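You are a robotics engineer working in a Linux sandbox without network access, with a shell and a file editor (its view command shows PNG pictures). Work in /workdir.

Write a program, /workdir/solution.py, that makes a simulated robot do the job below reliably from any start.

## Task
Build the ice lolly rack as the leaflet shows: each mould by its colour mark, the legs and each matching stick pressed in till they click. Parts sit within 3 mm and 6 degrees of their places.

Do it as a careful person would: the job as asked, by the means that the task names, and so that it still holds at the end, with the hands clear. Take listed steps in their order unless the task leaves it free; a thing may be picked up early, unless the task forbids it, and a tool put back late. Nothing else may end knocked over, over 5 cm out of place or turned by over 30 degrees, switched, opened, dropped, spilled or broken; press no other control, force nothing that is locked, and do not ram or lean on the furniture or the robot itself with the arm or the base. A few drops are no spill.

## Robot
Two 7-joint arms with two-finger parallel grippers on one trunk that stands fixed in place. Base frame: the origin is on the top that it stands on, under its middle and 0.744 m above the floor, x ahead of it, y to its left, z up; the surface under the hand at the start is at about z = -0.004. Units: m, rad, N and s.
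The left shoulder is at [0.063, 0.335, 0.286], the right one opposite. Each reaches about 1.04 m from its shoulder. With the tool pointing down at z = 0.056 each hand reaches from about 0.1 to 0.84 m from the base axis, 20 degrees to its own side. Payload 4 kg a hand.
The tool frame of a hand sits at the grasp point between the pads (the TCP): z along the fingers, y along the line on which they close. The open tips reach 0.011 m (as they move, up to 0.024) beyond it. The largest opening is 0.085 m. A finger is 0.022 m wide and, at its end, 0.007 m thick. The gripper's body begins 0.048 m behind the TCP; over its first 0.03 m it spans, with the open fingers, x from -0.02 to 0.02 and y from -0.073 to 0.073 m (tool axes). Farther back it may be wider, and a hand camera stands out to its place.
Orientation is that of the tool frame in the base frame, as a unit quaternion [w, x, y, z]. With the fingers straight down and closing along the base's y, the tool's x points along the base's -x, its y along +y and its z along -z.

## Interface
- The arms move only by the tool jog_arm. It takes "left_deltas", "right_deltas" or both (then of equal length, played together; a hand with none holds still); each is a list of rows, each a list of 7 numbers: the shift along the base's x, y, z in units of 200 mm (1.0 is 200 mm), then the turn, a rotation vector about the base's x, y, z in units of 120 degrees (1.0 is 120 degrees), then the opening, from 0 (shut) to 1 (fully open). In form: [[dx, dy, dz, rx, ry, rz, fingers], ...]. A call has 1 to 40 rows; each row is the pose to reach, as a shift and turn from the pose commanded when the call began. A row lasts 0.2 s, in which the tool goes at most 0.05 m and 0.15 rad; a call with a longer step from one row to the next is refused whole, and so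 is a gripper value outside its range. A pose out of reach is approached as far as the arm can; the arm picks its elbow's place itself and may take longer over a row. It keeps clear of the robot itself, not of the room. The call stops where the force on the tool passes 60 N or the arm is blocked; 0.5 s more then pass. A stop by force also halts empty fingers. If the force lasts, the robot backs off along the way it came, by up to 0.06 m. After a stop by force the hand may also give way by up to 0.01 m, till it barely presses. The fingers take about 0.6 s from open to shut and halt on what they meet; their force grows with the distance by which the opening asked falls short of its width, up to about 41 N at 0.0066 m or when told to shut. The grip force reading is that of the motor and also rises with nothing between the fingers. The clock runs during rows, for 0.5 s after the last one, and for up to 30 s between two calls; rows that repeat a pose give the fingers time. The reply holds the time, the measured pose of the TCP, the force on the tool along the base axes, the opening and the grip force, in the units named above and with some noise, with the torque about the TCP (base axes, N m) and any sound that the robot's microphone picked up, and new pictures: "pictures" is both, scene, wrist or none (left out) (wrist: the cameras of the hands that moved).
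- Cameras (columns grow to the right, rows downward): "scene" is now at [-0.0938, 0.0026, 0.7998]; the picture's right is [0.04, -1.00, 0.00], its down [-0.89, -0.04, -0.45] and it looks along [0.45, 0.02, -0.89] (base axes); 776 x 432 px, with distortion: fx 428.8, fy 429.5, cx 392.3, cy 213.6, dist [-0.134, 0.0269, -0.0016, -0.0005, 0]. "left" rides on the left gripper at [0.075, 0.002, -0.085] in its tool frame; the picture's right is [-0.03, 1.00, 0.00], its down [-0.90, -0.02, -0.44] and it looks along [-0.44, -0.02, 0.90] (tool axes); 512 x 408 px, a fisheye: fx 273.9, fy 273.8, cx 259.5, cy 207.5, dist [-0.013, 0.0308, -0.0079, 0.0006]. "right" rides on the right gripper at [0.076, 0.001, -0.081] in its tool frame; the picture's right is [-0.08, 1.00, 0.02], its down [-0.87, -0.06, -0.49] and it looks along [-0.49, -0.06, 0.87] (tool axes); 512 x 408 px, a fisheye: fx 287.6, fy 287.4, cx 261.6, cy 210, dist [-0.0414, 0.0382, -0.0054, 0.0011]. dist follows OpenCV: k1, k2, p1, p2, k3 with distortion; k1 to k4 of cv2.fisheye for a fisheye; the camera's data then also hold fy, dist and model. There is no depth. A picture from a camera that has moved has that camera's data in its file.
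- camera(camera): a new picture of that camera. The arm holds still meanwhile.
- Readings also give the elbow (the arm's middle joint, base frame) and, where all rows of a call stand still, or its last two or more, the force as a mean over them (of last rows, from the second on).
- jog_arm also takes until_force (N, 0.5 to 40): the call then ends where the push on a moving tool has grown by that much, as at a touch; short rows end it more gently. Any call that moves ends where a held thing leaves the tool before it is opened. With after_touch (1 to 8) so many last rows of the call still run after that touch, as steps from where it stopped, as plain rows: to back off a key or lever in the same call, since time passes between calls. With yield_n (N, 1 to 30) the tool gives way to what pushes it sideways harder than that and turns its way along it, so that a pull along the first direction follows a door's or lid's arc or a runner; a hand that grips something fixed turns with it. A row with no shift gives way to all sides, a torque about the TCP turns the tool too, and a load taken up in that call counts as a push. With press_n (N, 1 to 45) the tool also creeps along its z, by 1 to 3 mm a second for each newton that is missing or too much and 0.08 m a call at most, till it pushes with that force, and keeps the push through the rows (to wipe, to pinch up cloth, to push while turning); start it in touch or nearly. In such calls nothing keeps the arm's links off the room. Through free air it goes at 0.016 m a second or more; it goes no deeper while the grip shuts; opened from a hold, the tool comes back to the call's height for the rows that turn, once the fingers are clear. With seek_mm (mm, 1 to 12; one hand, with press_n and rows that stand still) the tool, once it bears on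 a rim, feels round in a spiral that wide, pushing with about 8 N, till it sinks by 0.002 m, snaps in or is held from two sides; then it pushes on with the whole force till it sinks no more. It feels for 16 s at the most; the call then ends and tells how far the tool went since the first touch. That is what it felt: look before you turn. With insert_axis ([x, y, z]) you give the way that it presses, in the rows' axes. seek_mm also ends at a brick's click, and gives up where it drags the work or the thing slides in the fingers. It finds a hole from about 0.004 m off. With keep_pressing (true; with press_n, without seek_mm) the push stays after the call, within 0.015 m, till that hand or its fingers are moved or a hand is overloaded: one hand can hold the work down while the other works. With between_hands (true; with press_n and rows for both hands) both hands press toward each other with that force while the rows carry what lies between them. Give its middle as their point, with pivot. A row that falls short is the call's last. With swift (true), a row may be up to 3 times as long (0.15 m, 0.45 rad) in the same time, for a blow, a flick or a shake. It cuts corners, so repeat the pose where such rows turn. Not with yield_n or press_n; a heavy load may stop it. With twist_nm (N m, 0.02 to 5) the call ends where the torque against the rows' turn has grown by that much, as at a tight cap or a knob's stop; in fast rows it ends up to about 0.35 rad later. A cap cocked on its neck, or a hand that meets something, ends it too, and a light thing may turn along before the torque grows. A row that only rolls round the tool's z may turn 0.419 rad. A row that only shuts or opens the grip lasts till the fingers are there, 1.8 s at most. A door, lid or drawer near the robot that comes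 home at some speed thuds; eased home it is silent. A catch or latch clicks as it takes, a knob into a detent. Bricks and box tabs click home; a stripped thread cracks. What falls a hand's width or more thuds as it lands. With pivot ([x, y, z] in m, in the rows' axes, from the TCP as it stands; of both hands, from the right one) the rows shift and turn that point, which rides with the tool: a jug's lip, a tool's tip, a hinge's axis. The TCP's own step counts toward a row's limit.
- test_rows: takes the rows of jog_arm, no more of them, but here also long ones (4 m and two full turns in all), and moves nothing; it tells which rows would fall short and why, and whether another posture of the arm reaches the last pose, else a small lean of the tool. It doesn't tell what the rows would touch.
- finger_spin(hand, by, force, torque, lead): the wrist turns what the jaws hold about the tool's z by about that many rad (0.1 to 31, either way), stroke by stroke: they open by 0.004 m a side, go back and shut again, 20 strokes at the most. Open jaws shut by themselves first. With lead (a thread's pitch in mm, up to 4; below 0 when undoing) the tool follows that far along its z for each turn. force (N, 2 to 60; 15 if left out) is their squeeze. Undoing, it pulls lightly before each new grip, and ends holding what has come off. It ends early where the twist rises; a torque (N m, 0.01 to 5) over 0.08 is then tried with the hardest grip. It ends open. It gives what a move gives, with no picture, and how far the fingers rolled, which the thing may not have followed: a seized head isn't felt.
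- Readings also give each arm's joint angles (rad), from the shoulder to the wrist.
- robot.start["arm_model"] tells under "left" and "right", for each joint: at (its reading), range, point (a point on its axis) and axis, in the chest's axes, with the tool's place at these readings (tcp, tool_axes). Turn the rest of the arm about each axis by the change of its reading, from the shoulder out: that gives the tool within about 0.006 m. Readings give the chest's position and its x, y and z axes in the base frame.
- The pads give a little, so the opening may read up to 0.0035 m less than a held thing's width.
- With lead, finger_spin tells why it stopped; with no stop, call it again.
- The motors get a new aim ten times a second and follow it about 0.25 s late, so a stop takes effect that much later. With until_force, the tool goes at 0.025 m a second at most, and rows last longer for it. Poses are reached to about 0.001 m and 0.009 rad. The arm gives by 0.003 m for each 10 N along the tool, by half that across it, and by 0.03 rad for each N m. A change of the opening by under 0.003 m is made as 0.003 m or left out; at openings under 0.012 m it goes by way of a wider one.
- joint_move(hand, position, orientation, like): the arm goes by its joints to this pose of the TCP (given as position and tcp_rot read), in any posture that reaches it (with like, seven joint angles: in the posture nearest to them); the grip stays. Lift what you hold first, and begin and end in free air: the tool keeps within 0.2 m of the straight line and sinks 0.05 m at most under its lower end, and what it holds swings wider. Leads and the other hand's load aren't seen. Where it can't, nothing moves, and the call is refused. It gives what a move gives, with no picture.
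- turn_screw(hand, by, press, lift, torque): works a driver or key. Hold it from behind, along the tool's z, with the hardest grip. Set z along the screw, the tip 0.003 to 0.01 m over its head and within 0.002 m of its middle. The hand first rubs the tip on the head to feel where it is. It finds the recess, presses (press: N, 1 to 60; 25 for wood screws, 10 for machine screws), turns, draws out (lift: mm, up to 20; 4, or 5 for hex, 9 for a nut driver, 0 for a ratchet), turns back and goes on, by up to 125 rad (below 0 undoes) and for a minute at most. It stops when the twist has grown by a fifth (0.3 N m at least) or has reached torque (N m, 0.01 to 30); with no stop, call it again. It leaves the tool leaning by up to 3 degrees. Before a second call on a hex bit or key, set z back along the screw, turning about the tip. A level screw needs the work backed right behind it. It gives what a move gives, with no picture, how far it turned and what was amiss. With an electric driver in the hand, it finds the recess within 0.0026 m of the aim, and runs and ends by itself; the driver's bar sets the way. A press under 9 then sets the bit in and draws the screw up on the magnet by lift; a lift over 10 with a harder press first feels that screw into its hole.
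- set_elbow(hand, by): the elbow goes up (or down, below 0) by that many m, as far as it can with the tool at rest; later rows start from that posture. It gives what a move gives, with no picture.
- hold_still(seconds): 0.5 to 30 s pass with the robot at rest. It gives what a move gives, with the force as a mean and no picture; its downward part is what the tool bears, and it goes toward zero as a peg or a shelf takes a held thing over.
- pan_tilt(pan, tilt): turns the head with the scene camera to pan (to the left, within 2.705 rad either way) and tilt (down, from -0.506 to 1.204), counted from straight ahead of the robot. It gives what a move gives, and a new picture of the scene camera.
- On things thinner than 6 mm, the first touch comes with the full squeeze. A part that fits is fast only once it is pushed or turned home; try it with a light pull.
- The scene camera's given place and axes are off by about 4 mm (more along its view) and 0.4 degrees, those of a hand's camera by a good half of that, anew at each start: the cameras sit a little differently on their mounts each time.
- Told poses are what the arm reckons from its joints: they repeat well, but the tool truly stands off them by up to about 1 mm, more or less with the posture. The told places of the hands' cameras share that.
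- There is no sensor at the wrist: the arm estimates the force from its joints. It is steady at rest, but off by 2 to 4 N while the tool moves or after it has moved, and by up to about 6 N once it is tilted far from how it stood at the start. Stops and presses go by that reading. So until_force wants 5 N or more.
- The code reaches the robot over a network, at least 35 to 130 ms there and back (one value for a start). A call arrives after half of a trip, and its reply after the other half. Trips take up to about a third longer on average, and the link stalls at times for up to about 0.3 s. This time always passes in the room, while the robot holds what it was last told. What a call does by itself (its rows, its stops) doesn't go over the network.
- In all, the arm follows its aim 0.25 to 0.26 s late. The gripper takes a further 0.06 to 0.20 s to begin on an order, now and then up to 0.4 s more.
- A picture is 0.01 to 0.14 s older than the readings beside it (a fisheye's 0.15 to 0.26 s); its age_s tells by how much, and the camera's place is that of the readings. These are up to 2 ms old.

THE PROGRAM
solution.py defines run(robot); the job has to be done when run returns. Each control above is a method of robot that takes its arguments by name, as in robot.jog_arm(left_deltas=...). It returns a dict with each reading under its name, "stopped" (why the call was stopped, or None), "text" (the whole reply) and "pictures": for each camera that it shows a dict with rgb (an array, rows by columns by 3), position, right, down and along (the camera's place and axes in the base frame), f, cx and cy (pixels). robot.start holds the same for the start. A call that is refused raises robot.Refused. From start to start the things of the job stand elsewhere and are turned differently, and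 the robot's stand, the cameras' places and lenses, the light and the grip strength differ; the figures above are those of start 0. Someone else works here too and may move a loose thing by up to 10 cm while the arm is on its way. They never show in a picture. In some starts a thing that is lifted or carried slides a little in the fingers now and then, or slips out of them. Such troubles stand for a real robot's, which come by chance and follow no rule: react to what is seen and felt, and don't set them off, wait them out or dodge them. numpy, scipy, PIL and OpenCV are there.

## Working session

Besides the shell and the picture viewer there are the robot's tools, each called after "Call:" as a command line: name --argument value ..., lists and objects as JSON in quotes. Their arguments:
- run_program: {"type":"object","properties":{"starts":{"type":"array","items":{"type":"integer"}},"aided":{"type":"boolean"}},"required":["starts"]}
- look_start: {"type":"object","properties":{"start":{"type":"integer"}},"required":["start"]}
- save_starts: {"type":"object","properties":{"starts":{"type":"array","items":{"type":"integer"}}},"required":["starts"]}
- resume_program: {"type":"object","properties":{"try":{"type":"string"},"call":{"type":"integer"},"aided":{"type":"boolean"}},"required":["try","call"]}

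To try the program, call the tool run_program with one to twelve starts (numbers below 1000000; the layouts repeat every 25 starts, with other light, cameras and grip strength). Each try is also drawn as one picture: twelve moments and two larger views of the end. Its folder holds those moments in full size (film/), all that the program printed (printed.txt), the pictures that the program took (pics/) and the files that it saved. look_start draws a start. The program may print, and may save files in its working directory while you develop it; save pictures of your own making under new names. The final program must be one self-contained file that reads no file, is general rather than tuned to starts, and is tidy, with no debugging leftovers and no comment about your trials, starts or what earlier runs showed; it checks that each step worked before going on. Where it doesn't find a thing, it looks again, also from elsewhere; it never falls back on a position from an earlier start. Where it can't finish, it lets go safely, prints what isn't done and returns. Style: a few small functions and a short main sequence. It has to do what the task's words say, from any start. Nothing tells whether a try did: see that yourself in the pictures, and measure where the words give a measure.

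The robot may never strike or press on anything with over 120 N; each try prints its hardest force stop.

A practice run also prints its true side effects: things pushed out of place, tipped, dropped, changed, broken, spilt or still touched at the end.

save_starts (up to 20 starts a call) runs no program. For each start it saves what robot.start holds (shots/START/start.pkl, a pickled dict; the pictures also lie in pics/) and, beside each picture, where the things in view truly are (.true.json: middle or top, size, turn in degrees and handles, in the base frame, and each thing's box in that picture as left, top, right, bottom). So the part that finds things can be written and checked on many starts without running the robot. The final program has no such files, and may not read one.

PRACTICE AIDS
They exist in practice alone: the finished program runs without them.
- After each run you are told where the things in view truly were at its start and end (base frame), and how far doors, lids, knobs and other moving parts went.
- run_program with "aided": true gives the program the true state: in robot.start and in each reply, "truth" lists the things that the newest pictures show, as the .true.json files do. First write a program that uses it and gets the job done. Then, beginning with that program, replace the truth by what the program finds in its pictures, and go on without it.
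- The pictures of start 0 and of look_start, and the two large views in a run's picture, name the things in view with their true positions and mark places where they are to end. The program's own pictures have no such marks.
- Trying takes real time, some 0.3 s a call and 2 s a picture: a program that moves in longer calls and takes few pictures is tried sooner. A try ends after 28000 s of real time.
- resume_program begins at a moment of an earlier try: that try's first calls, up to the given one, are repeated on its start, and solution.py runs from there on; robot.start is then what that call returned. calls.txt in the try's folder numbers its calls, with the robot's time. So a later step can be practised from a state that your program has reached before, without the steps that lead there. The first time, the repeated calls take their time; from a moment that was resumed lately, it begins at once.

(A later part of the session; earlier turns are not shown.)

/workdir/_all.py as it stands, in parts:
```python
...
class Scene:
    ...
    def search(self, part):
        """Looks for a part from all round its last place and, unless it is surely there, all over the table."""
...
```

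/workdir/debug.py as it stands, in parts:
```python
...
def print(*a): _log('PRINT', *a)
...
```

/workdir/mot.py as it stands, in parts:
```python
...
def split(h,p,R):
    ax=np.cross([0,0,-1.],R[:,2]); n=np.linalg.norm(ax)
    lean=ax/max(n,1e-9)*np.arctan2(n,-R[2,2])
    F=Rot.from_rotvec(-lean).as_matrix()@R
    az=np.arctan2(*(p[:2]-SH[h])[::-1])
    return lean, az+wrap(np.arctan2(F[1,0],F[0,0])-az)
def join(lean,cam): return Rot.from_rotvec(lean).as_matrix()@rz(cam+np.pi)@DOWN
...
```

Call:
run_program --starts '[500,502,505,506,508,511,513,515,519,520,523,524]' --aided true

```text
start 500: the program ran to its end; ended at 5592 s after 2473 calls; force stops 1, the hardest at 60 N; side effects: none; picture: runs/030_start500/film.png
truly, at the start (base frame, m): rack plate middle [0.238, -0.272, 0.025], turned -77.0 degrees; red mould middle [0.574, -0.317, 0.05], turned -77.0 degrees; orange mould middle [0.43, -0.391, 0.055], turned -86.0 degrees; yellow mould middle [0.533, -0.517, 0.05], turned -34.0 degrees; green mould middle [0.423, -0.328, 0.055], turned 97.0 degrees; teal mould middle [0.463, -0.529, 0.05], turned -60.0 degrees; blue mould middle [0.587, -0.429, 0.05], turned -173.0 degrees; purple mould middle [0.415, -0.264, 0.055], turned 97.0 degrees; pink mould middle [0.498, -0.254, 0.055], turned 85.0 degrees; rack leg middle [0.25, 0.257, 0.054], turned 26.0 degrees; rack leg middle [0.244, 0.188, 0.054], turned 96.0 degrees; red stick middle [0.365, 0.201, 0.066], turned -66.0 degrees; orange stick middle [0.467, 0.065, 0.011], turned -29.0 degrees; yellow stick middle [0.458, 0.343, 0.022], turned -168.0 degrees; green stick middle [0.448, 0.211, 0.066], turned -78.0 degrees; teal stick middle [0.358, 0.264, 0.066], turned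 97.0 degrees
truly, at the end (base frame, m): rack plate middle [0.237, -0.272, 0.025], turned -77.0 degrees; red mould middle [0.574, -0.317, 0.05], turned -77.0 degrees; orange mould middle [0.43, -0.391, 0.055], turned -86.0 degrees; yellow mould middle [0.533, -0.517, 0.05], turned -34.0 degrees; green mould middle [0.423, -0.328, 0.055], turned 97.0 degrees; teal mould middle [0.463, -0.529, 0.05], turned -60.0 degrees; blue mould middle [0.587, -0.429, 0.05], turned -173.0 degrees; purple mould middle [0.415, -0.264, 0.055], turned 97.0 degrees; pink mould middle [0.498, -0.254, 0.055], turned 85.0 degrees; rack leg middle [0.162, -0.049, -0.001], turned 13.0 degrees; rack leg middle [0.36, -0.198, 0.056], turned 97.0 degrees; red stick middle [0.365, 0.201, 0.066], turned -66.0 degrees; orange stick middle [0.333, 0.458, 0.016], turned -61.0 degrees; yellow stick middle [0.458, 0.343, 0.022], turned -168.0 degrees; green stick middle [0.448, 0.211, 0.066], turned -78.0 degrees; teal stick middle [0.358, 0.264, 0.066], turned 97.0 degrees

start 502: the program ran to its end; ended at 1240 s after 564 calls; force stops 0; side effects: none; picture: runs/030_start502/film.png
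truly, at the start (base frame, m): rack plate middle [0.234, -0.516, 0.019], turned -114.0 degrees; red mould middle [0.405, -0.468, 0.043], turned 89.0 degrees; orange mould middle [0.474, -0.408, 0.043], turned 89.0 degrees; yellow mould middle [0.493, -0.589, 0.038], turned 22.0 degrees; green mould middle [0.409, -0.524, 0.043], turned 83.0 degrees; teal mould middle [0.398, -0.357, 0.043], turned 94.0 degrees; blue mould middle [0.567, -0.441, 0.038], turned 73.0 degrees; purple mould middle [0.47, -0.352, 0.043], turned -86.0 degrees; pink mould middle [0.402, -0.412, 0.043], turned -82.0 degrees; rack leg middle [0.298, 0.194, 0.043], turned 91.0 degrees; rack leg middle [0.308, 0.125, 0.043], turned -178.0 degrees; red stick middle [0.475, 0.075, 0.052], turned -108.0 degrees; orange stick middle [0.402, 0.13, 0.052], turned -101.0 degrees; yellow stick middle [0.433, 0.327, 0.009], turned -21.0 degrees; green stick middle [0.403, 0.074, 0.052], turned -85.0 degrees; teal stick middle [0.402, 0.185, 0.052], turned -83.0 degrees
truly, at the end (base frame, m): rack plate middle [0.234, -0.516, 0.019], turned -114.0 degrees; red mould middle [0.405, -0.468, 0.043], turned 89.0 degrees; orange mould middle [0.474, -0.408, 0.043], turned 89.0 degrees; yellow mould middle [0.493, -0.589, 0.038], turned 22.0 degrees; green mould middle [0.409, -0.524, 0.043], turned 83.0 degrees; teal mould middle [0.398, -0.357, 0.043], turned 94.0 degrees; blue mould middle [0.567, -0.441, 0.038], turned 73.0 degrees; purple mould middle [0.47, -0.352, 0.043], turned -86.0 degrees; pink mould middle [0.402, -0.412, 0.043], turned -82.0 degrees; rack leg middle [0.297, 0.194, 0.043], turned 91.0 degrees; rack leg middle [0.36, -0.238, 0.057], turned -88.0 degrees; red stick middle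 [0.475, 0.075, 0.052], turned -108.0 degrees; orange stick middle [0.402, 0.13, 0.052], turned -101.0 degrees; yellow stick middle [0.433, 0.327, 0.009], turned -21.0 degrees; green stick middle [0.403, 0.074, 0.052], turned -85.0 degrees; teal stick middle [0.402, 0.185, 0.052], turned -83.0 degrees

start 505: the program ran to its end; ended at 1997 s after 937 calls; force stops 0; side effects: none; picture: runs/030_start505/film.png
truly, at the start (base frame, m): rack plate middle [0.192, -0.5, 0.023], turned -90.0 degrees; red mould middle [0.375, -0.578, 0.05], turned -108.0 degrees; orange mould middle [0.459, -0.586, 0.05], turned -95.0 degrees; yellow mould middle [0.381, -0.514, 0.05], turned -95.0 degrees; green mould middle [0.393, -0.386, 0.05], turned -86.0 degrees; teal mould middle [0.47, -0.458, 0.05], turned 85.0 degrees; blue mould middle [0.464, -0.522, 0.05], turned -106.0 degrees; purple mould middle [0.387, -0.45, 0.05], turned 85.0 degrees; pink mould middle [0.481, -0.211, 0.045], turned -42.0 degrees; rack leg middle [0.305, 0.17, 0.05], turned -159.0 degrees; rack leg middle [0.295, 0.105, 0.05], turned 87.0 degrees; red stick middle [0.419, 0.174, 0.061], turned 78.0 degrees; orange stick middle [0.467, -0.044, 0.01], turned -161.0 degrees; yellow stick middle [0.506, 0.234, 0.061], turned 87.0 degrees; green stick middle [0.415, 0.11, 0.061], turned 67.0 degrees; teal stick middle [0.499, 0.105, 0.061], turned 103.0 degrees
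truly, at the end (base frame, m): rack plate middle [0.192, -0.5, 0.023], turned -90.0 degrees; red mould middle [0.375, -0.578, 0.05], turned -108.0 degrees; orange mould middle [0.459, -0.586, 0.05], turned -95.0 degrees; yellow mould middle [0.381, -0.514, 0.05], turned -95.0 degrees; green mould middle [0.393, -0.386, 0.05], turned -86.0 degrees; teal mould middle [0.47, -0.458, 0.05], turned 85.0 degrees; blue mould middle [0.464, -0.522, 0.05], turned -106.0 degrees; purple mould middle [0.387, -0.45, 0.05], turned 85.0 degrees; pink mould middle [0.481, -0.211, 0.045], turned -42.0 degrees; rack leg middle [0.525, 0.373, -0.006], turned 174.0 degrees; rack leg middle [0.34, -0.283, 0.051], turned 87.0 degrees; red stick middle [0.419, 0.174, 0.061], turned 78.0 degrees; orange stick middle [0.467, -0.044, 0.01], turned -165.0 degrees; yellow stick middle [0.506, 0.234, 0.061], turned 87.0 degrees; green stick middle [0.415, 0.11, 0.061], turned 67.0 degrees; teal stick middle [0.499, 0.105, 0.061], turned 103.0 degrees

start 506: the program ran to its end; ended at 616 s after 305 calls; force stops 0; side effects: none; picture: runs/030_start506/film.png
truly, at the start (base frame, m): rack plate middle [0.203, -0.152, 0.022], turned 5.0 degrees; red mould middle [0.472, -0.206, 0.051], turned 95.0 degrees; orange mould middle [0.395, -0.276, 0.051], turned 95.0 degrees; yellow mould middle [0.39, -0.213, 0.051], turned 89.0 degrees; green mould middle [0.385, -0.149, 0.051], turned 95.0 degrees; teal mould middle [0.4, -0.34, 0.051], turned -97.0 degrees; blue mould middle [0.477, -0.27, 0.051], turned -77.0 degrees; purple mould middle [0.482, -0.333, 0.051], turned -85.0 degrees; pink mould middle [0.476, -0.059, 0.046], turned 59.0 degrees; rack leg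 middle [0.235, 0.444, 0.051], turned 88.0 degrees; rack leg middle [0.24, 0.367, 0.051], turned -8.0 degrees; red stick middle [0.351, 0.366, 0.062], turned -92.0 degrees; orange stick middle [0.408, 0.201, 0.009], turned -119.0 degrees; yellow stick middle [0.43, 0.732, 0.013], turned 86.0 degrees; green stick middle [0.329, 0.54, 0.063], turned 48.0 degrees; teal stick middle [0.434, 0.364, 0.062], turned -107.0 degrees
truly, at the end (base frame, m): rack plate middle [0.203, -0.152, 0.022], turned 4.0 degrees; red mould middle [0.472, -0.206, 0.051], turned 95.0 degrees; orange mould middle [0.395, -0.276, 0.051], turned 95.0 degrees; yellow mould middle [0.39, -0.213, 0.051], turned 89.0 degrees; green mould middle [0.385, -0.149, 0.051], turned 95.0 degrees; teal mould middle [0.4, -0.34, 0.051], turned -97.0 degrees; blue mould middle [0.477, -0.27, 0.051], turned -77.0 degrees; purple mould middle [0.482, -0.333, 0.051], turned -85.0 degrees; pink mould middle [0.476, -0.059, 0.046], turned 59.0 degrees; rack leg middle [0.459, 0.073, 0.052], turned 3.0 degrees; rack leg middle [0.217, 0.06, 0.052], turned 3.0 degrees; red stick middle [0.351, 0.366, 0.062], turned -92.0 degrees; orange stick middle [0.549, 0.625, 0.013], turned 28.0 degrees; yellow stick middle [0.43, 0.732, 0.013], turned 86.0 degrees; green stick middle [0.329, 0.54, 0.063], turned 48.0 degrees; teal stick middle [0.434, 0.364, 0.062], turned -107.0 degrees

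start 508: the program ran to its end; ended at 1564 s after 765 calls; force stops 0; side effects: none; picture: runs/030_start508/film.png
truly, at the start (base frame, m): rack plate middle [0.185, -0.135, 0.027], turned 6.0 degrees; red mould middle [0.48, -0.158, 0.054], turned -91.0 degrees; orange mould middle [0.398, -0.159, 0.054], turned -97.0 degrees; yellow mould middle [0.482, -0.283, 0.054], turned 91.0 degrees; green mould middle [0.397, -0.097, 0.054], turned -89.0 degrees; teal mould middle [0.401, -0.285, 0.054], turned 91.0 degrees; blue mould middle [0.547, -0.177, 0.049], turned -87.0 degrees; purple mould middle [0.399, -0.222, 0.054], turned 86.0 degrees; pink mould middle [0.483, 0.021, 0.049], turned 123.0 degrees; rack leg middle [0.261, 0.468, 0.054], turned -2.0 degrees; rack leg middle [0.263, 0.364, 0.054], turned -130.0 degrees; red stick middle [0.372, 0.449, 0.065], turned 111.0 degrees; orange stick middle [0.426, 0.284, 0.065], turned 111.0 degrees; yellow stick middle [0.415, 0.596, 0.016], turned 158.0 degrees; green stick middle [0.375, 0.386, 0.065], turned -70.0 degrees; teal stick middle [0.512, 0.402, 0.016], turned -3.0 degrees
truly, at the end (base frame, m): rack plate middle [0.185, -0.135, 0.027], turned 6.0 degrees; red mould middle [0.48, -0.158, 0.054], turned -91.0 degrees; orange mould middle [0.398, -0.159, 0.054], turned -97.0 degrees; yellow mould middle [0.482, -0.283, 0.054], turned 91.0 degrees; green mould middle [0.397, -0.097, 0.054], turned -89.0 degrees; teal mould middle [0.401, -0.285, 0.054], turned 91.0 degrees; purple mould middle [0.399, -0.222, 0.054], turned 86.0 degrees; pink mould middle [0.483, 0.021, 0.049], turned 123.0 degrees; rack leg middle [0.417, 0.27, 0.04], turned -87.0 degrees; rack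 leg middle [0.349, -0.021, 0.055], turned -89.0 degrees; red stick middle [0.372, 0.449, 0.065], turned 111.0 degrees; orange stick middle [0.53, 0.291, 0.033], turned -31.0 degrees; yellow stick middle [0.415, 0.596, 0.016], turned 158.0 degrees; green stick middle [0.375, 0.386, 0.065], turned -70.0 degrees; teal stick middle [0.512, 0.402, 0.016], turned -3.0 degrees; blue stick middle [0.369, 0.511, 0.065], turned -89.0 degrees

start 511: the program ran to its end; ended at 678 s after 328 calls; force stops 0; side effects: none; picture: runs/030_start511/film.png
truly, at the start (base frame, m): rack plate middle [0.185, -0.173, 0.023], turned -93.0 degrees; red mould middle [0.368, -0.077, 0.047], turned -95.0 degrees; orange mould middle [0.357, -0.191, 0.047], turned 85.0 degrees; yellow mould middle [0.442, -0.084, 0.047], turned -95.0 degrees; green mould middle [0.363, -0.134, 0.047], turned 85.0 degrees; teal mould middle [0.357, -0.344, 0.042], turned -117.0 degrees; blue mould middle [0.432, -0.198, 0.047], turned -105.0 degrees; purple mould middle [0.427, -0.255, 0.047], turned -89.0 degrees; pink mould middle [0.437, -0.141, 0.047], turned -95.0 degrees; rack leg middle [0.3, 0.479, 0.046], turned 79.0 degrees; rack leg middle [0.289, 0.417, 0.046], turned -35.0 degrees; red stick middle [0.402, 0.449, 0.057], turned 79.0 degrees; orange stick middle [0.434, 0.287, 0.057], turned 92.0 degrees; yellow stick middle [0.474, 0.677, 0.012], turned 174.0 degrees; green stick middle [0.391, 0.392, 0.057], turned -110.0 degrees; teal stick middle [0.465, 0.378, 0.057], turned -111.0 degrees
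truly, at the end (base frame, m): rack plate middle [0.185, -0.173, 0.023], turned -93.0 degrees; red mould middle [0.368, -0.077, 0.047], turned -95.0 degrees; orange mould middle [0.357, -0.191, 0.047], turned 85.0 degrees; yellow mould middle [0.442, -0.084, 0.047], turned -95.0 degrees; green mould middle [0.363, -0.134, 0.047], turned 85.0 degrees; teal mould middle [0.357, -0.344, 0.042], turned -117.0 degrees; blue mould middle [0.432, -0.198, 0.047], turned -105.0 degrees; purple mould middle [0.427, -0.255, 0.047], turned -89.0 degrees; pink mould middle [0.437, -0.141, 0.047], turned -95.0 degrees; rack leg middle [0.333, 0.231, 0.048], turned 87.0 degrees; rack leg middle [0.322, 0.012, 0.048], turned -93.0 degrees; red stick middle [0.402, 0.449, 0.057], turned 79.0 degrees; orange stick middle [0.434, 0.287, 0.057], turned 92.0 degrees; yellow stick middle [0.474, 0.677, 0.012], turned 174.0 degrees; green stick middle [0.391, 0.392, 0.057], turned -110.0 degrees; teal stick middle [0.465, 0.378, 0.057], turned -111.0 degrees

start 513: the program ran to its end; ended at 1753 s after 821 calls; force stops 0; side effects: none; picture: runs/030_start513/film.png
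truly, at the start (base frame, m): rack plate middle [0.05, -0.576, 0.03], turned 149.0 degrees; red mould middle [0.304, -0.648, 0.056], turned -107.0 degrees; orange mould middle [0.227, -0.632, 0.056], turned 78.0 degrees; yellow mould middle [0.402, -0.669, 0.05], turned -7.0 degrees; green mould middle [0.303, -0.402, 0.05], turned -93.0 degrees; teal mould middle [0.317, -0.589, 0.056], turned -102.0 degrees; blue mould middle [0.215, -0.691, 0.056], turned 78.0 degrees; purple mould middle [0.24, -0.573, 0.056], turned 78.0 degrees; pink mould middle [0.385, -0.389, 0.05], turned 117.0 degrees; rack leg middle [0.187, 0.155, 0.055], turned 17.0 degrees; rack leg middle [0.188, 0.084, 0.055], turned 96.0 degrees; red stick middle [0.304, 0.071, 0.066], turned 89.0 degrees; orange stick middle [0.4, -0.035, 0.067], turned 154.0 degrees; yellow stick middle [0.423, 0.214, 0.027], turned -158.0 degrees; green stick middle [0.306, 0.132, 0.066], turned -111.0 degrees; teal stick middle [0.457, 0.106, 0.015], turned 3.0 degrees
truly, at the end (base frame, m): rack plate middle [0.05, -0.576, 0.03], turned 149.0 degrees; red mould middle [0.304, -0.648, 0.056], turned -107.0 degrees; orange mould middle [0.227, -0.632, 0.056], turned 78.0 degrees; yellow mould middle [0.402, -0.669, 0.05], turned -7.0 degrees; green mould middle [0.463, -0.569, 0.05], turned 158.0 degrees; teal mould middle [0.317, -0.589, 0.056], turned -102.0 degrees; blue mould middle [0.215, -0.691, 0.056], turned 78.0 degrees; purple mould middle [0.24, -0.573, 0.056], turned 78.0 degrees; pink mould middle [0.385, -0.389, 0.05], turned 117.0 degrees; rack leg middle [0.187, 0.155, 0.055], turned 17.0 degrees; rack leg middle [0.534, 0.273, 0.003], turned 80.0 degrees; red stick middle [0.304,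 0.071, 0.066], turned 89.0 degrees; orange stick middle [0.4, -0.034, 0.067], turned 154.0 degrees; yellow stick middle [0.423, 0.214, 0.027], turned -158.0 degrees; green stick middle [0.306, 0.132, 0.066], turned -110.0 degrees; teal stick middle [0.457, 0.106, 0.015], turned 3.0 degrees

start 515: the program ran to its end; ended at 940 s after 463 calls; force stops 0; side effects: lo plate is still touched; picture: runs/030_start515/film.png
truly, at the start (base frame, m): rack plate middle [0.227, -0.137, 0.024], turned -155.0 degrees; red mould middle [0.556, -0.222, 0.046], turned 67.0 degrees; orange mould middle [0.421, -0.289, 0.051], turned 94.0 degrees; yellow mould middle [0.552, -0.357, 0.046], turned 168.0 degrees; green mould middle [0.413, -0.176, 0.051], turned -73.0 degrees; teal mould middle [0.494, -0.284, 0.051], turned -87.0 degrees; blue mould middle [0.349, -0.357, 0.051], turned 10.0 degrees; purple mould middle [0.417, -0.232, 0.051], turned 98.0 degrees; pink mould middle [0.487, -0.105, 0.046], turned 156.0 degrees; rack leg middle [0.255, 0.365, 0.05], turned 179.0 degrees; rack leg middle [0.271, 0.303, 0.05], turned 94.0 degrees; red stick middle [0.444, 0.381, 0.06], turned 94.0 degrees; orange stick middle [0.455, 0.176, 0.017], turned -141.0 degrees; yellow stick middle [0.495, 0.443, 0.017], turned -1.0 degrees; green stick middle [0.375, 0.32, 0.06], turned -105.0 degrees; teal stick middle [0.448, 0.324, 0.06], turned -74.0 degrees
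truly, at the end (base frame, m): rack plate middle [0.332, 0.757, 0.31], turned 0.0 degrees; red mould middle [0.556, -0.222, 0.046], turned 67.0 degrees; orange mould middle [0.421, -0.289, 0.051], turned 94.0 degrees; yellow mould middle [0.552, -0.357, 0.046], turned 168.0 degrees; green mould middle [0.413, -0.176, 0.051], turned -73.0 degrees; teal mould middle [0.494, -0.284, 0.051], turned -87.0 degrees; blue mould middle [0.349, -0.357, 0.051], turned 10.0 degrees; purple mould middle [0.417, -0.232, 0.051], turned 98.0 degrees; pink mould middle [0.487, -0.105, 0.046], turned 156.0 degrees; rack leg middle [0.337, 0.148, 0.051], turned 94.0 degrees; rack leg middle [0.351, -0.067, 0.051], turned -87.0 degrees; red stick middle [0.445, 0.381, 0.06], turned 94.0 degrees; orange stick middle [0.352, 0.569, 0.017], turned 38.0 degrees; yellow stick middle [0.49, 0.44, 0.017], turned 12.0 degrees; green stick middle [0.375, 0.32, 0.06], turned -105.0 degrees; teal stick middle [0.448, 0.325, 0.06], turned -79.0 degrees

start 519: the program ran to its end; ended at 662 s after 305 calls; force stops 0; side effects: none; picture: runs/030_start519/film.png
truly, at the start (base frame, m): rack plate middle [0.201, -0.083, 0.022], turned 58.0 degrees; red mould middle [0.402, -0.086, 0.051], turned 77.0 degrees; orange mould middle [0.397, -0.214, 0.051], turned 88.0 degrees; yellow mould middle [0.481, -0.217, 0.051], turned 78.0 degrees; green mould middle [0.478, -0.281, 0.051], turned 88.0 degrees; teal mould middle [0.395, -0.278, 0.051], turned 88.0 degrees; blue mould middle [0.483, -0.153, 0.051], turned -92.0 degrees; purple mould middle [0.4, -0.15, 0.051], turned 88.0 degrees; pink mould middle [0.503, 0.026, 0.045], turned 8.0 degrees; rack leg middle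 [0.305, 0.503, 0.05], turned 84.0 degrees; rack leg middle [0.303, 0.41, 0.05], turned 13.0 degrees; red stick middle [0.429, 0.472, 0.061], turned 102.0 degrees; orange stick middle [0.509, 0.405, 0.061], turned -93.0 degrees; yellow stick middle [0.579, 0.556, 0.012], turned 4.0 degrees; green stick middle [0.426, 0.408, 0.061], turned -111.0 degrees; teal stick middle [0.501, 0.297, 0.061], turned 93.0 degrees
truly, at the end (base frame, m): rack plate middle [0.201, -0.083, 0.022], turned 58.0 degrees; red mould middle [0.402, -0.086, 0.051], turned 77.0 degrees; orange mould middle [0.397, -0.214, 0.051], turned 88.0 degrees; yellow mould middle [0.481, -0.217, 0.051], turned 78.0 degrees; green mould middle [0.478, -0.281, 0.051], turned 88.0 degrees; teal mould middle [0.395, -0.278, 0.051], turned 88.0 degrees; blue mould middle [0.483, -0.153, 0.051], turned -92.0 degrees; purple mould middle [0.4, -0.15, 0.051], turned 88.0 degrees; pink mould middle [0.593, -0.194, 0.045], turned -142.0 degrees; rack leg middle [0.305, 0.504, 0.05], turned 84.0 degrees; rack leg middle [0.363, 0.254, 0.002], turned -92.0 degrees; red stick middle [0.429, 0.472, 0.061], turned 102.0 degrees; orange stick middle [0.509, 0.405, 0.061], turned -93.0 degrees; green stick middle [0.426, 0.408, 0.061], turned -111.0 degrees; teal stick middle [0.501, 0.297, 0.061], turned 93.0 degrees; blue stick middle [0.421, 0.583, 0.061], turned -137.0 degrees

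start 520: the program ran to its end; ended at 761 s after 358 calls; force stops 0; side effects: none; picture: runs/030_start520/film.png
truly, at the start (base frame, m): rack plate middle [0.086, -0.549, 0.028], turned 90.0 degrees; red mould middle [0.404, -0.542, 0.047], turned -117.0 degrees; orange mould middle [0.264, -0.54, 0.052], turned -91.0 degrees; yellow mould middle [0.331, -0.723, 0.047], turned 56.0 degrees; green mould middle [0.324, -0.418, 0.047], turned 87.0 degrees; teal mould middle [0.262, -0.655, 0.052], turned 89.0 degrees; blue mould middle [0.338, -0.598, 0.052], turned 94.0 degrees; purple mould middle [0.263, -0.597, 0.052], turned -91.0 degrees; pink mould middle [0.34, -0.484, 0.052], turned 77.0 degrees; rack leg middle [0.19, 0.099, 0.051], turned 86.0 degrees; rack leg middle [0.196, -0.011, 0.051], turned -15.0 degrees; red stick middle [0.299, 0.0, 0.061], turned 97.0 degrees; orange stick middle [0.305, 0.056, 0.061], turned -88.0 degrees; yellow stick middle [0.45, 0.194, 0.017], turned -86.0 degrees; green stick middle [0.367, -0.065, 0.061], turned -96.0 degrees; teal stick middle [0.449, 0.008, 0.013], turned -2.0 degrees
truly, at the end (base frame, m): rack plate middle [0.086, -0.549, 0.028], turned 90.0 degrees; red mould middle [0.404, -0.542, 0.047], turned -117.0 degrees; orange mould middle [0.264, -0.54, 0.052], turned -91.0 degrees; yellow mould middle [0.331, -0.723, 0.047], turned 56.0 degrees; green mould middle [0.324, -0.418, 0.047], turned 87.0 degrees; teal mould middle [0.262, -0.655, 0.052], turned 89.0 degrees; blue mould middle [0.338, -0.598, 0.052], turned 94.0 degrees; purple mould middle [0.263, -0.597, 0.052], turned -91.0 degrees; pink mould middle [0.34, -0.484, 0.052], turned 77.0 degrees; rack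 leg middle [0.249, -0.143, 0.052], turned 84.0 degrees; rack leg middle [0.226, -0.361, 0.052], turned -96.0 degrees; red stick middle [0.299, 0.0, 0.061], turned 97.0 degrees; orange stick middle [0.305, 0.056, 0.061], turned -88.0 degrees; yellow stick middle [0.45, 0.194, 0.017], turned -86.0 degrees; green stick middle [0.367, -0.065, 0.061], turned -96.0 degrees; teal stick middle [0.449, 0.008, 0.013], turned -2.0 degrees

start 523: the program ran to its end; ended at 1508 s after 728 calls; force stops 0; side effects: none; picture: runs/030_start523/film.png
truly, at the start (base frame, m): rack plate middle [0.235, -0.467, 0.022], turned -100.0 degrees; red mould middle [0.375, -0.419, 0.049], turned 99.0 degrees; orange mould middle [0.453, -0.359, 0.049], turned -91.0 degrees; yellow mould middle [0.519, -0.447, 0.044], turned 109.0 degrees; green mould middle [0.375, -0.359, 0.049], turned -90.0 degrees; teal mould middle [0.375, -0.479, 0.049], turned 90.0 degrees; blue mould middle [0.453, -0.419, 0.049], turned 90.0 degrees; purple mould middle [0.375, -0.299, 0.049], turned -90.0 degrees; pink mould middle [0.464, -0.212, 0.044], turned 120.0 degrees; rack leg middle [0.232, 0.261, 0.048], turned -29.0 degrees; rack leg middle [0.25, 0.184, 0.048], turned 174.0 degrees; red stick middle [0.358, 0.209, 0.059], turned 92.0 degrees; orange stick middle [0.438, 0.153, 0.059], turned 93.0 degrees; yellow stick middle [0.431, 0.332, 0.059], turned 111.0 degrees; green stick middle [0.433, 0.272, 0.059], turned 106.0 degrees; teal stick middle [0.436, 0.212, 0.059], turned 83.0 degrees
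truly, at the end (base frame, m): rack plate middle [0.235, -0.467, 0.022], turned -100.0 degrees; red mould middle [0.375, -0.419, 0.049], turned 99.0 degrees; orange mould middle [0.453, -0.359, 0.049], turned -91.0 degrees; yellow mould middle [0.519, -0.447, 0.044], turned 109.0 degrees; green mould middle [0.375, -0.359, 0.049], turned -90.0 degrees; teal mould middle [0.375, -0.479, 0.049], turned 90.0 degrees; blue mould middle [0.453, -0.419, 0.049], turned 90.0 degrees; purple mould middle [0.375, -0.299, 0.049], turned -90.0 degrees; pink mould middle [0.464, -0.212, 0.044], turned 120.0 degrees; rack leg middle [0.272, 0.243, 0.019], turned 2.0 degrees; rack leg middle [0.24, 0.242, 0.021], turned -177.0 degrees; red stick middle [0.358, 0.209, 0.059], turned 92.0 degrees; orange stick middle [0.438, 0.153, 0.059], turned 93.0 degrees; yellow stick middle [0.431, 0.332, 0.059], turned 111.0 degrees; green stick middle [0.433, 0.272, 0.059], turned 106.0 degrees; teal stick middle [0.436, 0.212, 0.059], turned 83.0 degrees

start 524: the program ran to its end; ended at 546 s after 271 calls; force stops 0; side effects: none; picture: runs/030_start524/film.png
truly, at the start (base frame, m): rack plate middle [0.183, -0.536, 0.026], turned -138.0 degrees; red mould middle [0.541, -0.505, 0.048], turned 101.0 degrees; orange mould middle [0.392, -0.546, 0.053], turned 91.0 degrees; yellow mould middle [0.541, -0.685, 0.048], turned -87.0 degrees; green mould middle [0.39, -0.419, 0.053], turned 85.0 degrees; teal mould middle [0.445, -0.685, 0.048], turned -110.0 degrees; blue mould middle [0.474, -0.545, 0.053], turned 91.0 degrees; purple mould middle [0.391, -0.483, 0.053], turned -86.0 degrees; pink mould middle [0.472, -0.418, 0.053], turned 91.0 degrees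; rack leg middle [0.267, 0.145, 0.053], turned 172.0 degrees; rack leg middle [0.266, 0.031, 0.053], turned 82.0 degrees; red stick middle [0.392, 0.058, 0.064], turned 89.0 degrees; orange stick middle [0.484, -0.1, 0.015], turned -144.0 degrees; yellow stick middle [0.478, 0.183, 0.064], turned -97.0 degrees; green stick middle [0.396, 0.185, 0.064], turned -80.0 degrees; teal stick middle [0.475, 0.056, 0.064], turned 79.0 degrees
truly, at the end (base frame, m): rack plate middle [0.183, -0.536, 0.026], turned -138.0 degrees; red mould middle [0.541, -0.505, 0.048], turned 101.0 degrees; orange mould middle [0.392, -0.546, 0.053], turned 91.0 degrees; yellow mould middle [0.541, -0.685, 0.048], turned -87.0 degrees; green mould middle [0.39, -0.419, 0.053], turned 85.0 degrees; teal mould middle [0.445, -0.685, 0.048], turned -110.0 degrees; blue mould middle [0.474, -0.545, 0.053], turned 91.0 degrees; purple mould middle [0.391, -0.483, 0.053], turned -86.0 degrees; pink mould middle [0.472, -0.418, 0.053], turned 91.0 degrees; rack leg middle [0.339, -0.103, 0.054], turned 91.0 degrees; rack leg middle [0.343, -0.345, 0.054], turned -89.0 degrees; red stick middle [0.392, 0.058, 0.064], turned 89.0 degrees; orange stick middle [0.484, -0.1, 0.015], turned -144.0 degrees; yellow stick middle [0.478, 0.183, 0.064], turned -97.0 degrees; green stick middle [0.396, 0.185, 0.064], turned -80.0 degrees; teal stick middle [0.475, 0.056, 0.064], turned 79.0 degrees
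```

```bash
cd /workdir; cat > ev.py <<'E'
# ev.py RUN [from] [to]: compact event list
import sys,glob,re
for f in sorted(glob.glob(f'runs/{sys.argv[1]}*/log.txt')):
    a,b=(int(sys.argv[2]),int(sys.argv[3])) if len(sys.argv)>2 else (0,1e9)
    out=[]; last=None
    for l in open(f):
        m=re.match(r'\[(\d+) \d+\] +(.*)',l)
        if not m: continue
        c,t=int(m[1]),m[2]
        if t.startswith('grip '): last=t
        if not a<=c<=b: continue
        g=lambda: (lambda m: f"{m[1][0]}{m[2]}{m[3][0]}" if m else '')(re.search(r'(left|right) .* w (\d+).* (seat|pass|carry)',last or ''))
        if t.startswith('FAULT'): out.append(f'\n  {c}:DROP {t[6:].split(" (")[0]} z{t.split(",")[2].split(".")[0]}')
        elif t.startswith('grasped'): out.append(f'{c}:{g()}={float(t.split()[-3])*1e3:.0f}')
        elif t.startswith('HAND_OVER'): out.append('HO')
        elif t.startswith('LAY_DOWN'): out.append('LAY')
        elif t.startswith('REFRESH'): out.append('REF')
        elif t.startswith('FIND_RACK'): out.append('RACK')
        elif 'heard snap' in t or 'heard click' in t: out.append('SNAP')
        elif t.startswith('PRINT'):
            for k,v in (('stopped','STOPPED'),('missed','miss'),('in the way','way'),('no room','noroom'),('not to be seen','unseen'),('slipped','slip'),('turned in','turned'),('caught','caught'),('stood up','7x'),('did not get','arm'),('reach','reach'),('go in','noin'),('jams','jam'),('go home','nohome'),('bears','nobear')):
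                if k in t: out.append(f'{c}:{v}'+(f'({g()})' if v in('miss','way') else '')); break
            else: out.append(t)
    print(f[5:17],' '.join(out[:70]))
E
python ev.py 030
```

```text
030_start500 99:l60c=60 LAY 141:l61c=60 LAY 185:r6s=6 
  192:DROP leg z329 192:slip 263:r14c=6 LAY 355:l81p=82 HO 375:r6s=6 396:l6s=6 SNAP 440:r6s=6 
  446:DROP leg z299 446:slip 474:r34c=27 LAY 511:r34c=27 LAY 590:r34c=27 LAY 672:r34c=28 675:7x LAY 752:miss(r34c) 768:r34c=27 LAY 846:r34c=27 LAY 925:r34c=28 LAY 1007:r34c=28 1010:7x LAY 1087:r81c=82 LAY 1167:r34c=27 LAY 1250:miss(r34c) 1265:r34c=28 LAY 1345:miss(r34c) 1363:r34c=28 LAY 1444:r34c=28 LAY 1522:r81c=82 LAY 1601:r34c=28 1604:7x LAY 1680:r34c=28 LAY 1762:r34c=28 LAY 1844:r34c=28 LAY 1908:7x 1922:r34c=28 LAY 2005:r34c=27 LAY 2081:r81c=82 LAY 2159:r34c=25 2160:slip 2176:r34c=28 LAY
030_start502 95:l5s=6 
  104:DROP leg z119 104:slip 180:unseen 229:unseen 278:unseen 325:unseen 373:unseen 421:unseen 468:unseen 516:unseen 563:STOPPED
030_start505 97:l6s=6 
  106:DROP leg z146 106:slip 180:unseen 228:unseen 277:unseen 331:r6s=6 354:nohome 386:r6s=6 SNAP 423:l6s=6 425:slip 453:l34c=29 
  456:DROP leg z36 456:slip 473:l81p=82 HO 494:turned LAY 537:miss(l81p) 572:l81p=82 HO 593:turned LAY 632:l81p=82 HO 653:turned LAY 695:l81p=82 HO 715:turned LAY 756:l34c=28 LAY 795:l34c=28 797:slip 828:l81p=82 HO 848:turned LAY 890:l81p=82 HO 911:STOPPED LAY
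030_start506 100:l6s=6 
  107:DROP leg z300 107:slip 133:l81p=81 HO 152:r6s=6 SNAP 202:l6s=6 
  210:DROP leg z133 210:slip 243:l6s=6 SNAP 278:l15p=15 LAY
030_start508 99:l6s=6 
  105:DROP leg z137 105:slip 138:l6s=6 SNAP 172:l6s=6 
  178:DROP leg z299 178:slip REF 244:noroom REF 310:noroom REF 375:noroom REF 440:noroom REF 505:noroom REF 570:noroom REF 634:noroom REF 699:noroom REF 764:STOPPED
030_start511 100:l5s=6 
  105:DROP leg z299 105:slip 132:l72p=73 HO 151:r5s=6 SNAP 196:l5s=6 
  202:DROP leg z122 202:slip 234:l6c=6 LAY 273:l72p=73 HO 296:r5s=6 SNAP
030_start513 93:r26s=26 LAY 139:r6s=6 
  144:DROP leg z299 144:slip 175:l76p=77 HO 195:r6s=6 204:slip REF 271:noroom REF 336:noroom 366:l33c=28 LAY 406:l76p=77 HO 427:turned LAY 471:l76p=77 HO 491:turned LAY 534:l76p=77 HO 556:turned LAY 600:l76p=77 HO 620:turned LAY 664:l76p=77 HO 685:turned LAY 730:l76c=77 LAY 770:l76p=77 HO 790:STOPPED LAY
030_start515 101:l52c=52 LAY 144:l13p=13 LAY 187:l5s=6 205:r5s=6 
  212:DROP leg z323 212:slip 239:l82c=83 LAY 278:l71p=72 HO LAY 321:r5s=6 343:l5s=6 SNAP 397:r5s=6 
  405:DROP leg z128 405:slip 442:r5s=6 SNAP
030_start519 97:r27s=28 LAY 142:l6s=6 
  149:DROP leg z299 149:slip 177:l34c=33 180:caught 195:miss(l34c) 209:miss(l34c) 224:miss(l34c) 240:miss(l34c) 256:miss(l35c) 271:miss(l34c) 286:miss(l34c) 304:STOPPED
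030_start520 98:r5s=6 
  106:DROP leg z130 106:slip 184:r5s=6 SNAP 223:l55c=54 LAY 266:l5s=6 
  271:DROP leg z300 271:slip 309:l72p=73 HO 328:r5s=6 SNAP
030_start523 99:l6s=6 
  104:DROP leg z300 104:slip REF 216:noroom REF 279:noroom REF 342:noroom REF 407:noroom REF 470:noroom REF 534:noroom REF 599:noroom REF 663:noroom REF 727:STOPPED
030_start524 98:r6s=6 
  102:DROP leg z299 102:slip 136:r6s=6 SNAP 174:l6s=6 
  178:DROP leg z299 178:slip 249:l6s=6 SNAP
```

```bash
cd /workdir && cat lg.sh; sh lg.sh 030_start500 446 595 'view|joint_move|SHORT|until|feel left' 190 | head -60
```

```text
# lg.sh run from to : log lines between call numbers
awk -v a=$2 -v b=$3 '{n=substr($1,2)+0; if(n>=a&&n<=b)print}' /workdir/runs/$1*/log.txt | grep -v "${4:-zzzz}" | cut -c1-${5:-200}
[446 973] FAULT leg (298.6,63.9,299.6 yaw 6.8 tilt 179.9) 0.0
[446 973] PRINT the leg slipped out of the fingers; trying again
[446 973] BUILD_IN leg
[446 973]   grip leg right (298.2,63.9,300.0 yaw 6.8 tilt 179.8) w 6.4 cost 0.23 crowd 0.01 out [0. 0.] 0 seat at [ -0.   0. -27.] 0.0s
[450 980]   view 66 right (298.9,64.0,310.7 yaw 92.4 tilt 179.9)
[454 986]   view 67 right (298.1,63.7,310.5 yaw 6.9 tilt 179.7)
[454 986]   fit inspect leg sup 0.16 seen 94 moved [4.5 0.1 1.1] [ 0.  -0.  -4.5] err [181.6 -23.1 257.2] dyaw -4.7 truetilt 83 age 0
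[457 991]   view 68 right (317.3,6.6,310.9 yaw -72.2 tilt 180.0)
[461 997]   view 69 right (342.7,104.9,310.6 yaw 42.5 tilt 179.9)
[464 1004]    joint_move right [1.0, 0.374, -0.236, 1.396, 0.091, 1.386, 1.504] -> [1.169, 0.358, 0.016, 1.403, -0.002, 1.382, 1.587] [-0.3  0.3 -0.1] None
[466 1006]   view 70 right (242.8,87.5,310.6 yaw 157.0 tilt 179.7)
[466 1006]   recognise leg  sup 0.20 seen 94 (290.8,64.1,91.4 yaw 8.4 tilt 0.0) err [169.8 -22.9  44.2] dyaw 1.4 truetilt 83 age 0 0.2s
[466 1006]   recognise leg FALLEN sup 0.68 seen 232 (158.7,97.2,8.9 yaw 103.2 tilt 83.1) err [-1.2  1.  -3. ] dyaw 6.2 truetilt 83 age 0 1.3s
[466 1006]   recognise leg FALLEN sup 0.29 seen 215 (273.7,71.7,17.9 yaw -174.5 tilt 166.4) err [162.  -16.5  50. ] dyaw -1.5 truetilt 83 age 0 1.1s
[466 1006]   recognise leg FALLEN sup 0.42 seen 210 (162.5,101.4,24.0 yaw -75.9 tilt 172.2) err [41.8 19.8 56.8] dyaw 7.1 truetilt 83 age 0 2.1s
[466 1006]   grip leg right (186.4,56.3,22.6 yaw -16.7 tilt 142.2) w 34.5 cost 5.37 crowd 0.08 out [0. 0.] 0 carry at [-39.  -6.   4.] 0.2s
[466 1006]   grip leg right (186.4,56.3,22.6 yaw -16.7 tilt 142.2) w 34.5 cost 5.37 crowd 0.08 out [0. 0.] 0 carry at [-39.  -6.   4.] 0.2s
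[472 1030]    right {'until_force': 8} pos [0.1863, 0.0562, 0.0406] F [-1.1, -0.3, -1.2] open 0.0451 heard None None
[473 1034]    right {'until_force': 6} pos [0.1868, 0.0564, 0.0246] F [-0.8, -1.3, 2.8] open 0.0451 heard None None
[473 1034]   feel left 2.0
[474 1036]    SHORT right want (186.5,56.3,23.2 yaw -16.5 tilt 142.1) got (187.2,58.2,26.3 yaw -16.1 tilt 142.0) [1.056, 0.895, 0.36, 1.85, -0.991, 1.114, -0.288] ["right joints allow a turn
[474 1036]   grasped leg 0.0274 expected 0.0345
[475 1038]    right {'until_force': 10} pos [0.1863, 0.0561, 0.0364] F [-1.6, 0.7, -2.1] open 0.0263 heard None None
[477 1042] LAY_DOWN right
[480 1047]    right {'until_force': 8} pos [0.2287, -0.0804, 0.05] F [-0.9, -0.2, -1.9] open 0.0259 heard None None
[481 1051]    right {'until_force': 6} pos [0.2291, -0.0804, 0.0323] F [-0.8, -1.4, -1.3] open 0.0259 heard None None
[481 1051]   feel left 0.5
[487 1061]   view 71 right (246.0,-81.7,210.5 yaw -43.3 tilt 180.0)
[492 1069]   view 72 right (221.8,16.7,210.7 yaw 71.4 tilt 179.7)
[497 1078]   view 73 right (143.2,-46.7,211.1 yaw -174.3 tilt 179.7)
[497 1078]   recognise leg  sup 0.39 seen 94 (291.7,-171.2,88.0 yaw -83.3 tilt 0.0) err [-68.3  26.8  -8.2] dyaw -0.3 truetilt 0 age 0 0.2s
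[497 1078]   recognise leg FALLEN sup 0.65 seen 247 (205.6,-37.1,-0.7 yaw 92.8 tilt 89.2) err [ 0.4  1.  -0.3] dyaw -2.2 truetilt 90 age 0 1.5s
[497 1078]   recognise leg FALLEN sup 0.41 seen 217 (291.0,-157.9,86.2 yaw -74.7 tilt 13.2) err [-72.5  48.6  -9. ] dyaw 8.3 truetilt 0 age 0 1.2s
[497 1078]   recognise leg FALLEN sup 0.43 seen 212 (283.0,-118.8,97.9 yaw 101.1 tilt 7.8) err [-81.5  82.4   2. ] dyaw 4.1 truetilt 0 age 0 2.2s
[497 1078]   grip leg right (208.9,2.1,19.4 yaw 32.8 tilt 180.0) w 34.4 cost 4.66 crowd 0.04 out [0. 0.] 0 carry at [39. -4.  5.] 0.0s
[501 1089]   view 74 right (205.5,-36.9,210.9 yaw 116.5 tilt 179.6)
[506 1096]   view 75 right (205.8,-37.5,210.4 yaw 30.5 tilt 179.9)
[506 1096]   fit inspect leg sup 0.78 seen 208 moved [-0.7 -0.2  0.1] [0.3 0.7 0.4] err [-0.3  0.5  0.3] dyaw -1.8 truetilt 90 age 0
[506 1096]   grip leg right (207.9,2.0,20.3 yaw 33.2 tilt 180.0) w 34.4 cost 4.73 crowd 0.04 out [0. 0.] 0 carry at [39. -3.  5.] 0.0s
[509 1107]    right {'until_force': 8} pos [0.2076, 0.002, 0.038] F [-0.1, 1.5, 0.0] open 0.0444 heard None None
[510 1111]    right {'until_force': 6} pos [0.2078, 0.0021, 0.0209] F [-0.8, 0.5, -1.6] open 0.0444 heard None None
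[510 1111]   feel left 0.6
[511 1113]   grasped leg 0.0274 expected 0.0344
[512 1115]    right {'until_force': 10} pos [0.2079, 0.0022, 0.0349] F [0.3, 0.7, -2.2] open 0.0274 heard None None
[514 1119] LAY_DOWN right
[517 1126]    right {'until_force': 8} pos [0.212, -0.0831, 0.042] F [-0.4, 1.1, -1.1] open 0.0274 heard None None
[518 1130]    right {'until_force': 6} pos [0.2113, -0.0831, 0.024] F [0.2, 0.2, -1.7] open 0.0274 heard None None
[518 1130]   feel left 0.4
[523 1138]    joint_move right [1.367, -0.182, 0.365, 2.037, 0.063, 1.269, -2.089] -> [1.002, -0.159, 0.065, 2.025, 0.007, 1.271, -2.002] [-0.   0.4  0.7] None
[525 1140]   view 76 right (201.0,-140.5,210.3 yaw -61.3 tilt 179.9)
[530 1149]   view 77 right (207.8,-40.1,211.2 yaw 53.4 tilt 179.9)
[535 1157]   view 78 right (113.3,-75.2,211.2 yaw 167.9 tilt 179.7)
[535 1157]   recognise leg  sup 0.32 seen 77 (272.1,38.6,91.3 yaw 7.1 tilt 0.0) err [118.1  96.6  52.1] dyaw -23.9 truetilt 90 age 0 0.2s
[535 1157]   recognise leg FALLEN sup 0.59 seen 238 (173.1,-93.5,-2.0 yaw 28.9 tilt 90.4) err [-0.3 -0.3 -0.7] dyaw -2.1 truetilt 90 age 0 1.4s
[535 1157]   recognise leg FALLEN sup 0.24 seen 181 (318.4,-203.3,103.8 yaw -172.7 tilt 9.1) err [-36.   -2.4   8.1] dyaw 0.3 truetilt 0 age 0 1.1s
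[535 1157]   recognise leg FALLEN sup 0.30 seen 195 (271.7,44.3,49.8 yaw 152.2 tilt 102.6) err [78.6 98.5 59.5] dyaw 31.2 truetilt 90 age 0 2.0s
[542 1176]   view 79 left (296.5,121.0,210.6 yaw -118.9 tilt 179.9)
[545 1181]   view 80 left (431.3,119.9,230.6 yaw -61.6 tilt 179.7)
[548 1186]   view 81 left (503.7,232.7,251.0 yaw -4.4 tilt 180.0)
[551 1191]   view 82 left (449.1,354.3,270.5 yaw 52.8 tilt 179.9)
```

```bash
cd /workdir && sh lg.sh 030_start513 175 204 'joint_move|SHORT|feel left' 190 | head -30; sh lg.sh 030_start513 400 428 'joint_move|SHORT|until|feel left' 190 | head -30
```

```text
[175 375]   grasped leg 0.0768 expected 0.0769
[176 377]    left {'until_force': 10} pos [0.1063, -0.1181, 0.0291] F [-1.4, 0.7, -2.6] open 0.0768 heard None None
[178 381] HAND_OVER
[183 391]    joint_move left [0.794, 0.483, -0.253, 1.166, 0.119, 1.504, -0.082] -> [0.953, 0.236, -0.009, 1.548, 0.052, 0.925, 0.019] [-0.2  0.2 -0.2] None
[184 394]    joint_move left [0.953, 0.236, -0.009, 1.548, 0.052, 0.925, 0.019] -> [1.04, 0.117, 0.077, 1.902, 0.182, 0.264, -0.065] [-0.7 -0.4  0.3] None
[185 397]    joint_move left [1.04, 0.117, 0.077, 1.902, 0.182, 0.264, -0.065] -> [0.963, 0.206, 0.016, 2.18, -0.033, -0.536, 0.22] [-0.3  0.1  0.1] None
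[185 397]    REFUSED joint_move it found no way there; nothing moved [0.963, 0.206, 0.016, 2.18, -0.033, -0.536, 0.22]
[186 398]   grip leg right (444.0,-187.6,388.8 yaw 35.8 tilt 175.5) w 6.1 cost 0.69 crowd 0.00 out [0. 0.] 0 seat at [  0.   0. -26.] 0.0s
[188 403]    joint_move right [-0.117, 0.244, -0.649, 1.143, 0.143, 1.724, 0.143] -> [0.298, 0.195, -0.049, 1.157, -0.012, 1.719, 0.278] [ 0.2 -0.  -0.2] None
[190 405]   view 30 right (444.3,-187.3,458.4 yaw 35.9 tilt 175.8)
[190 405]   fit take_over leg sup 0.46 seen 92 moved [-0.4 -0.4  0. ] [-0.  -0.  -0.1] err [-0.5 -0.2 -0.1] dyaw -1.3 truetilt 14 age 0
[190 405]   grip leg right (443.5,-188.0,388.8 yaw 35.7 tilt 175.5) w 6.1 cost 0.69 crowd 0.00 out [0. 0.] 0 seat at [  0.  -0. -26.] 0.0s
[193 410]    right {'until_force': 8} pos [0.4437, -0.1882, 0.407] F [0.3, 0.7, 0.5] open 0.0164 heard None None
[194 415]    right {'until_force': 6} pos [0.4433, -0.1878, 0.3885] F [-1.2, 0.7, -0.2] open 0.0164 heard None None
[194 415]   feel left 0.4
[195 416]   grasped leg 0.006 expected 0.0061
[198 423]    joint_move left [0.908, 0.529, 0.012, 2.243, 0.093, -1.351, 0.211] -> [0.944, 0.209, 0.0, 2.182, -0.021, -0.546, 0.213] [0.2 0.3 0. ] None
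[199 426]    joint_move left [0.944, 0.209, 0.0, 2.182, -0.021, -0.546, 0.213] -> [1.052, 0.115, 0.098, 1.906, 0.127, 0.26, -0.002] [-0.1  0.3  0.4] None
[200 429]    joint_move left [1.052, 0.115, 0.098, 1.906, 0.127, 0.26, -0.002] -> [1.016, 0.237, 0.075, 1.543, 0.017, 0.932, 0.052] [ 0.3  0.2 -0. ] None
[201 431]    joint_move left [1.016, 0.237, 0.075, 1.543, 0.017, 0.932, 0.052] -> [0.923, 0.468, -0.019, 1.175, 0.007, 1.496, 0.01] [-0.1 -0.2 -0.2] None
[201 431] LINE_UP right
[204 437]    right {} pos [0.255, -0.3227, 0.3122] F [0.8, 0.9, 0.9] open 0.0 heard thud the held thing left the tool
[204 437] PRINT the leg slipped out of the fingers; trying again
[204 437] BUILD_IN leg
[204 437]   grip leg right (255.0,-322.7,312.1 yaw -0.0 tilt 172.2) w 6.1 cost 0.28 crowd 0.02 out [0. 0.] 0 seat at [  0.  -0. -26.] 0.0s
[401 842]   view 66 left (538.3,314.4,214.2 yaw 86.4 tilt 179.7)
[401 842]   fit inspect leg sup 0.84 seen 201 moved [-0.2 -0.2 -0.8] [-0.4 -0.1  0.1] err [-1.   0.5 -1.2] dyaw -1.9 truetilt 90 age 0
[401 842]   grip leg left (539.7,328.4,13.5 yaw 88.1 tilt 180.0) w 76.9 cost 3.00 crowd 0.33 out [0. 0.] 0 pass at [  0. -12.  14.] 0.0s
[404 853]    left {'until_force': 8} pos [0.5395, 0.3283, 0.0313] F [0.7, -0.2, 1.6] open 0.0852 heard None None
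[405 857]    left {'until_force': 6} pos [0.539, 0.3282, 0.0135] F [-0.4, -1.1, 0.5] open 0.0852 heard None None
[405 857]   feel left 0.8
[406 859]   grasped leg 0.0768 expected 0.0769
[407 862]    left {'until_force': 10} pos [0.5398, 0.3281, 0.0282] F [0.7, -0.2, -2.3] open 0.0768 heard None None
[409 865] HAND_OVER
[414 877]    joint_move left [0.559, 0.559, -0.714, 1.159, 0.354, 1.541, -0.253] -> [0.927, 0.471, -0.016, 1.168, 0.007, 1.504, 0.003] [-0.3 -0.3 -0.1] None
[416 881]    joint_move left [0.927, 0.471, -0.017, 1.168, 0.009, 1.504, 0.003] -> [0.939, 0.262, -0.031, 1.494, 0.065, 0.995, 0.003] [ 0.2  0.7 -0.2] None
[417 883]    joint_move left [0.939, 0.262, -0.031, 1.494, 0.065, 0.995, 0.003] -> [1.072, 0.136, 0.105, 1.817, 0.138, 0.412, -0.03] [-0.6 -0.2  0.1] None
[418 886]    joint_move left [1.072, 0.136, 0.105, 1.817, 0.138, 0.412, -0.03] -> [1.105, 0.164, 0.147, 2.093, -0.147, -0.297, 0.307] [-0.1 -0.2 -0.4] None
[419 889]    joint_move left [1.105, 0.164, 0.147, 2.093, -0.147, -0.297, 0.307] -> [0.953, 0.398, 0.019, 2.215, 0.012, -1.047, 0.234] [ 0.2 -0.2 -0.1] None
[419 889]   grip leg right (443.8,-187.6,389.1 yaw 35.8 tilt 175.5) w 6.1 cost 1.19 crowd 0.00 out [0. 0.] 0 seat at [  0.   0. -26.] 0.0s
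[422 893]   view 67 right (444.3,-187.2,459.2 yaw 35.8 tilt 175.7)
[422 893]   fit take_over leg sup 0.39 seen 92 moved [ 1.1 -1.2 -0.1] [-0.  -0.  -5.6] err [-0.7  1.2  0.1] dyaw -3.8 truetilt 15 age 0
[424 898]    joint_move left [0.955, 0.4, 0.019, 2.213, 0.012, -1.049, 0.234] -> [1.025, 0.166, 0.058, 2.089, -0.18, -0.3, 0.349] [ 0.4 -0.3  0.2] None
[425 901]    joint_move left [1.025, 0.166, 0.058, 2.089, -0.18, -0.3, 0.349] -> [1.134, 0.134, 0.175, 1.82, 0.115, 0.407, -0.007] [-0.1  0.1 -0.4] None
[426 903]    joint_move left [1.134, 0.134, 0.175, 1.82, 0.115, 0.407, -0.007] -> [0.981, 0.26, 0.023, 1.497, 0.045, 0.991, 0.021] [-0.1 -0.3 -0.3] None
[427 905]    joint_move left [0.981, 0.26, 0.023, 1.497, 0.045, 0.991, 0.021] -> [0.951, 0.471, 0.026, 1.169, -0.01, 1.503, 0.021] [ 0.3 -0.3 -0.4] None
[427 905] PRINT the leg has turned in the fingers; trying again
[427 905] BUILD_IN leg
[427 905] LAY_DOWN left
```

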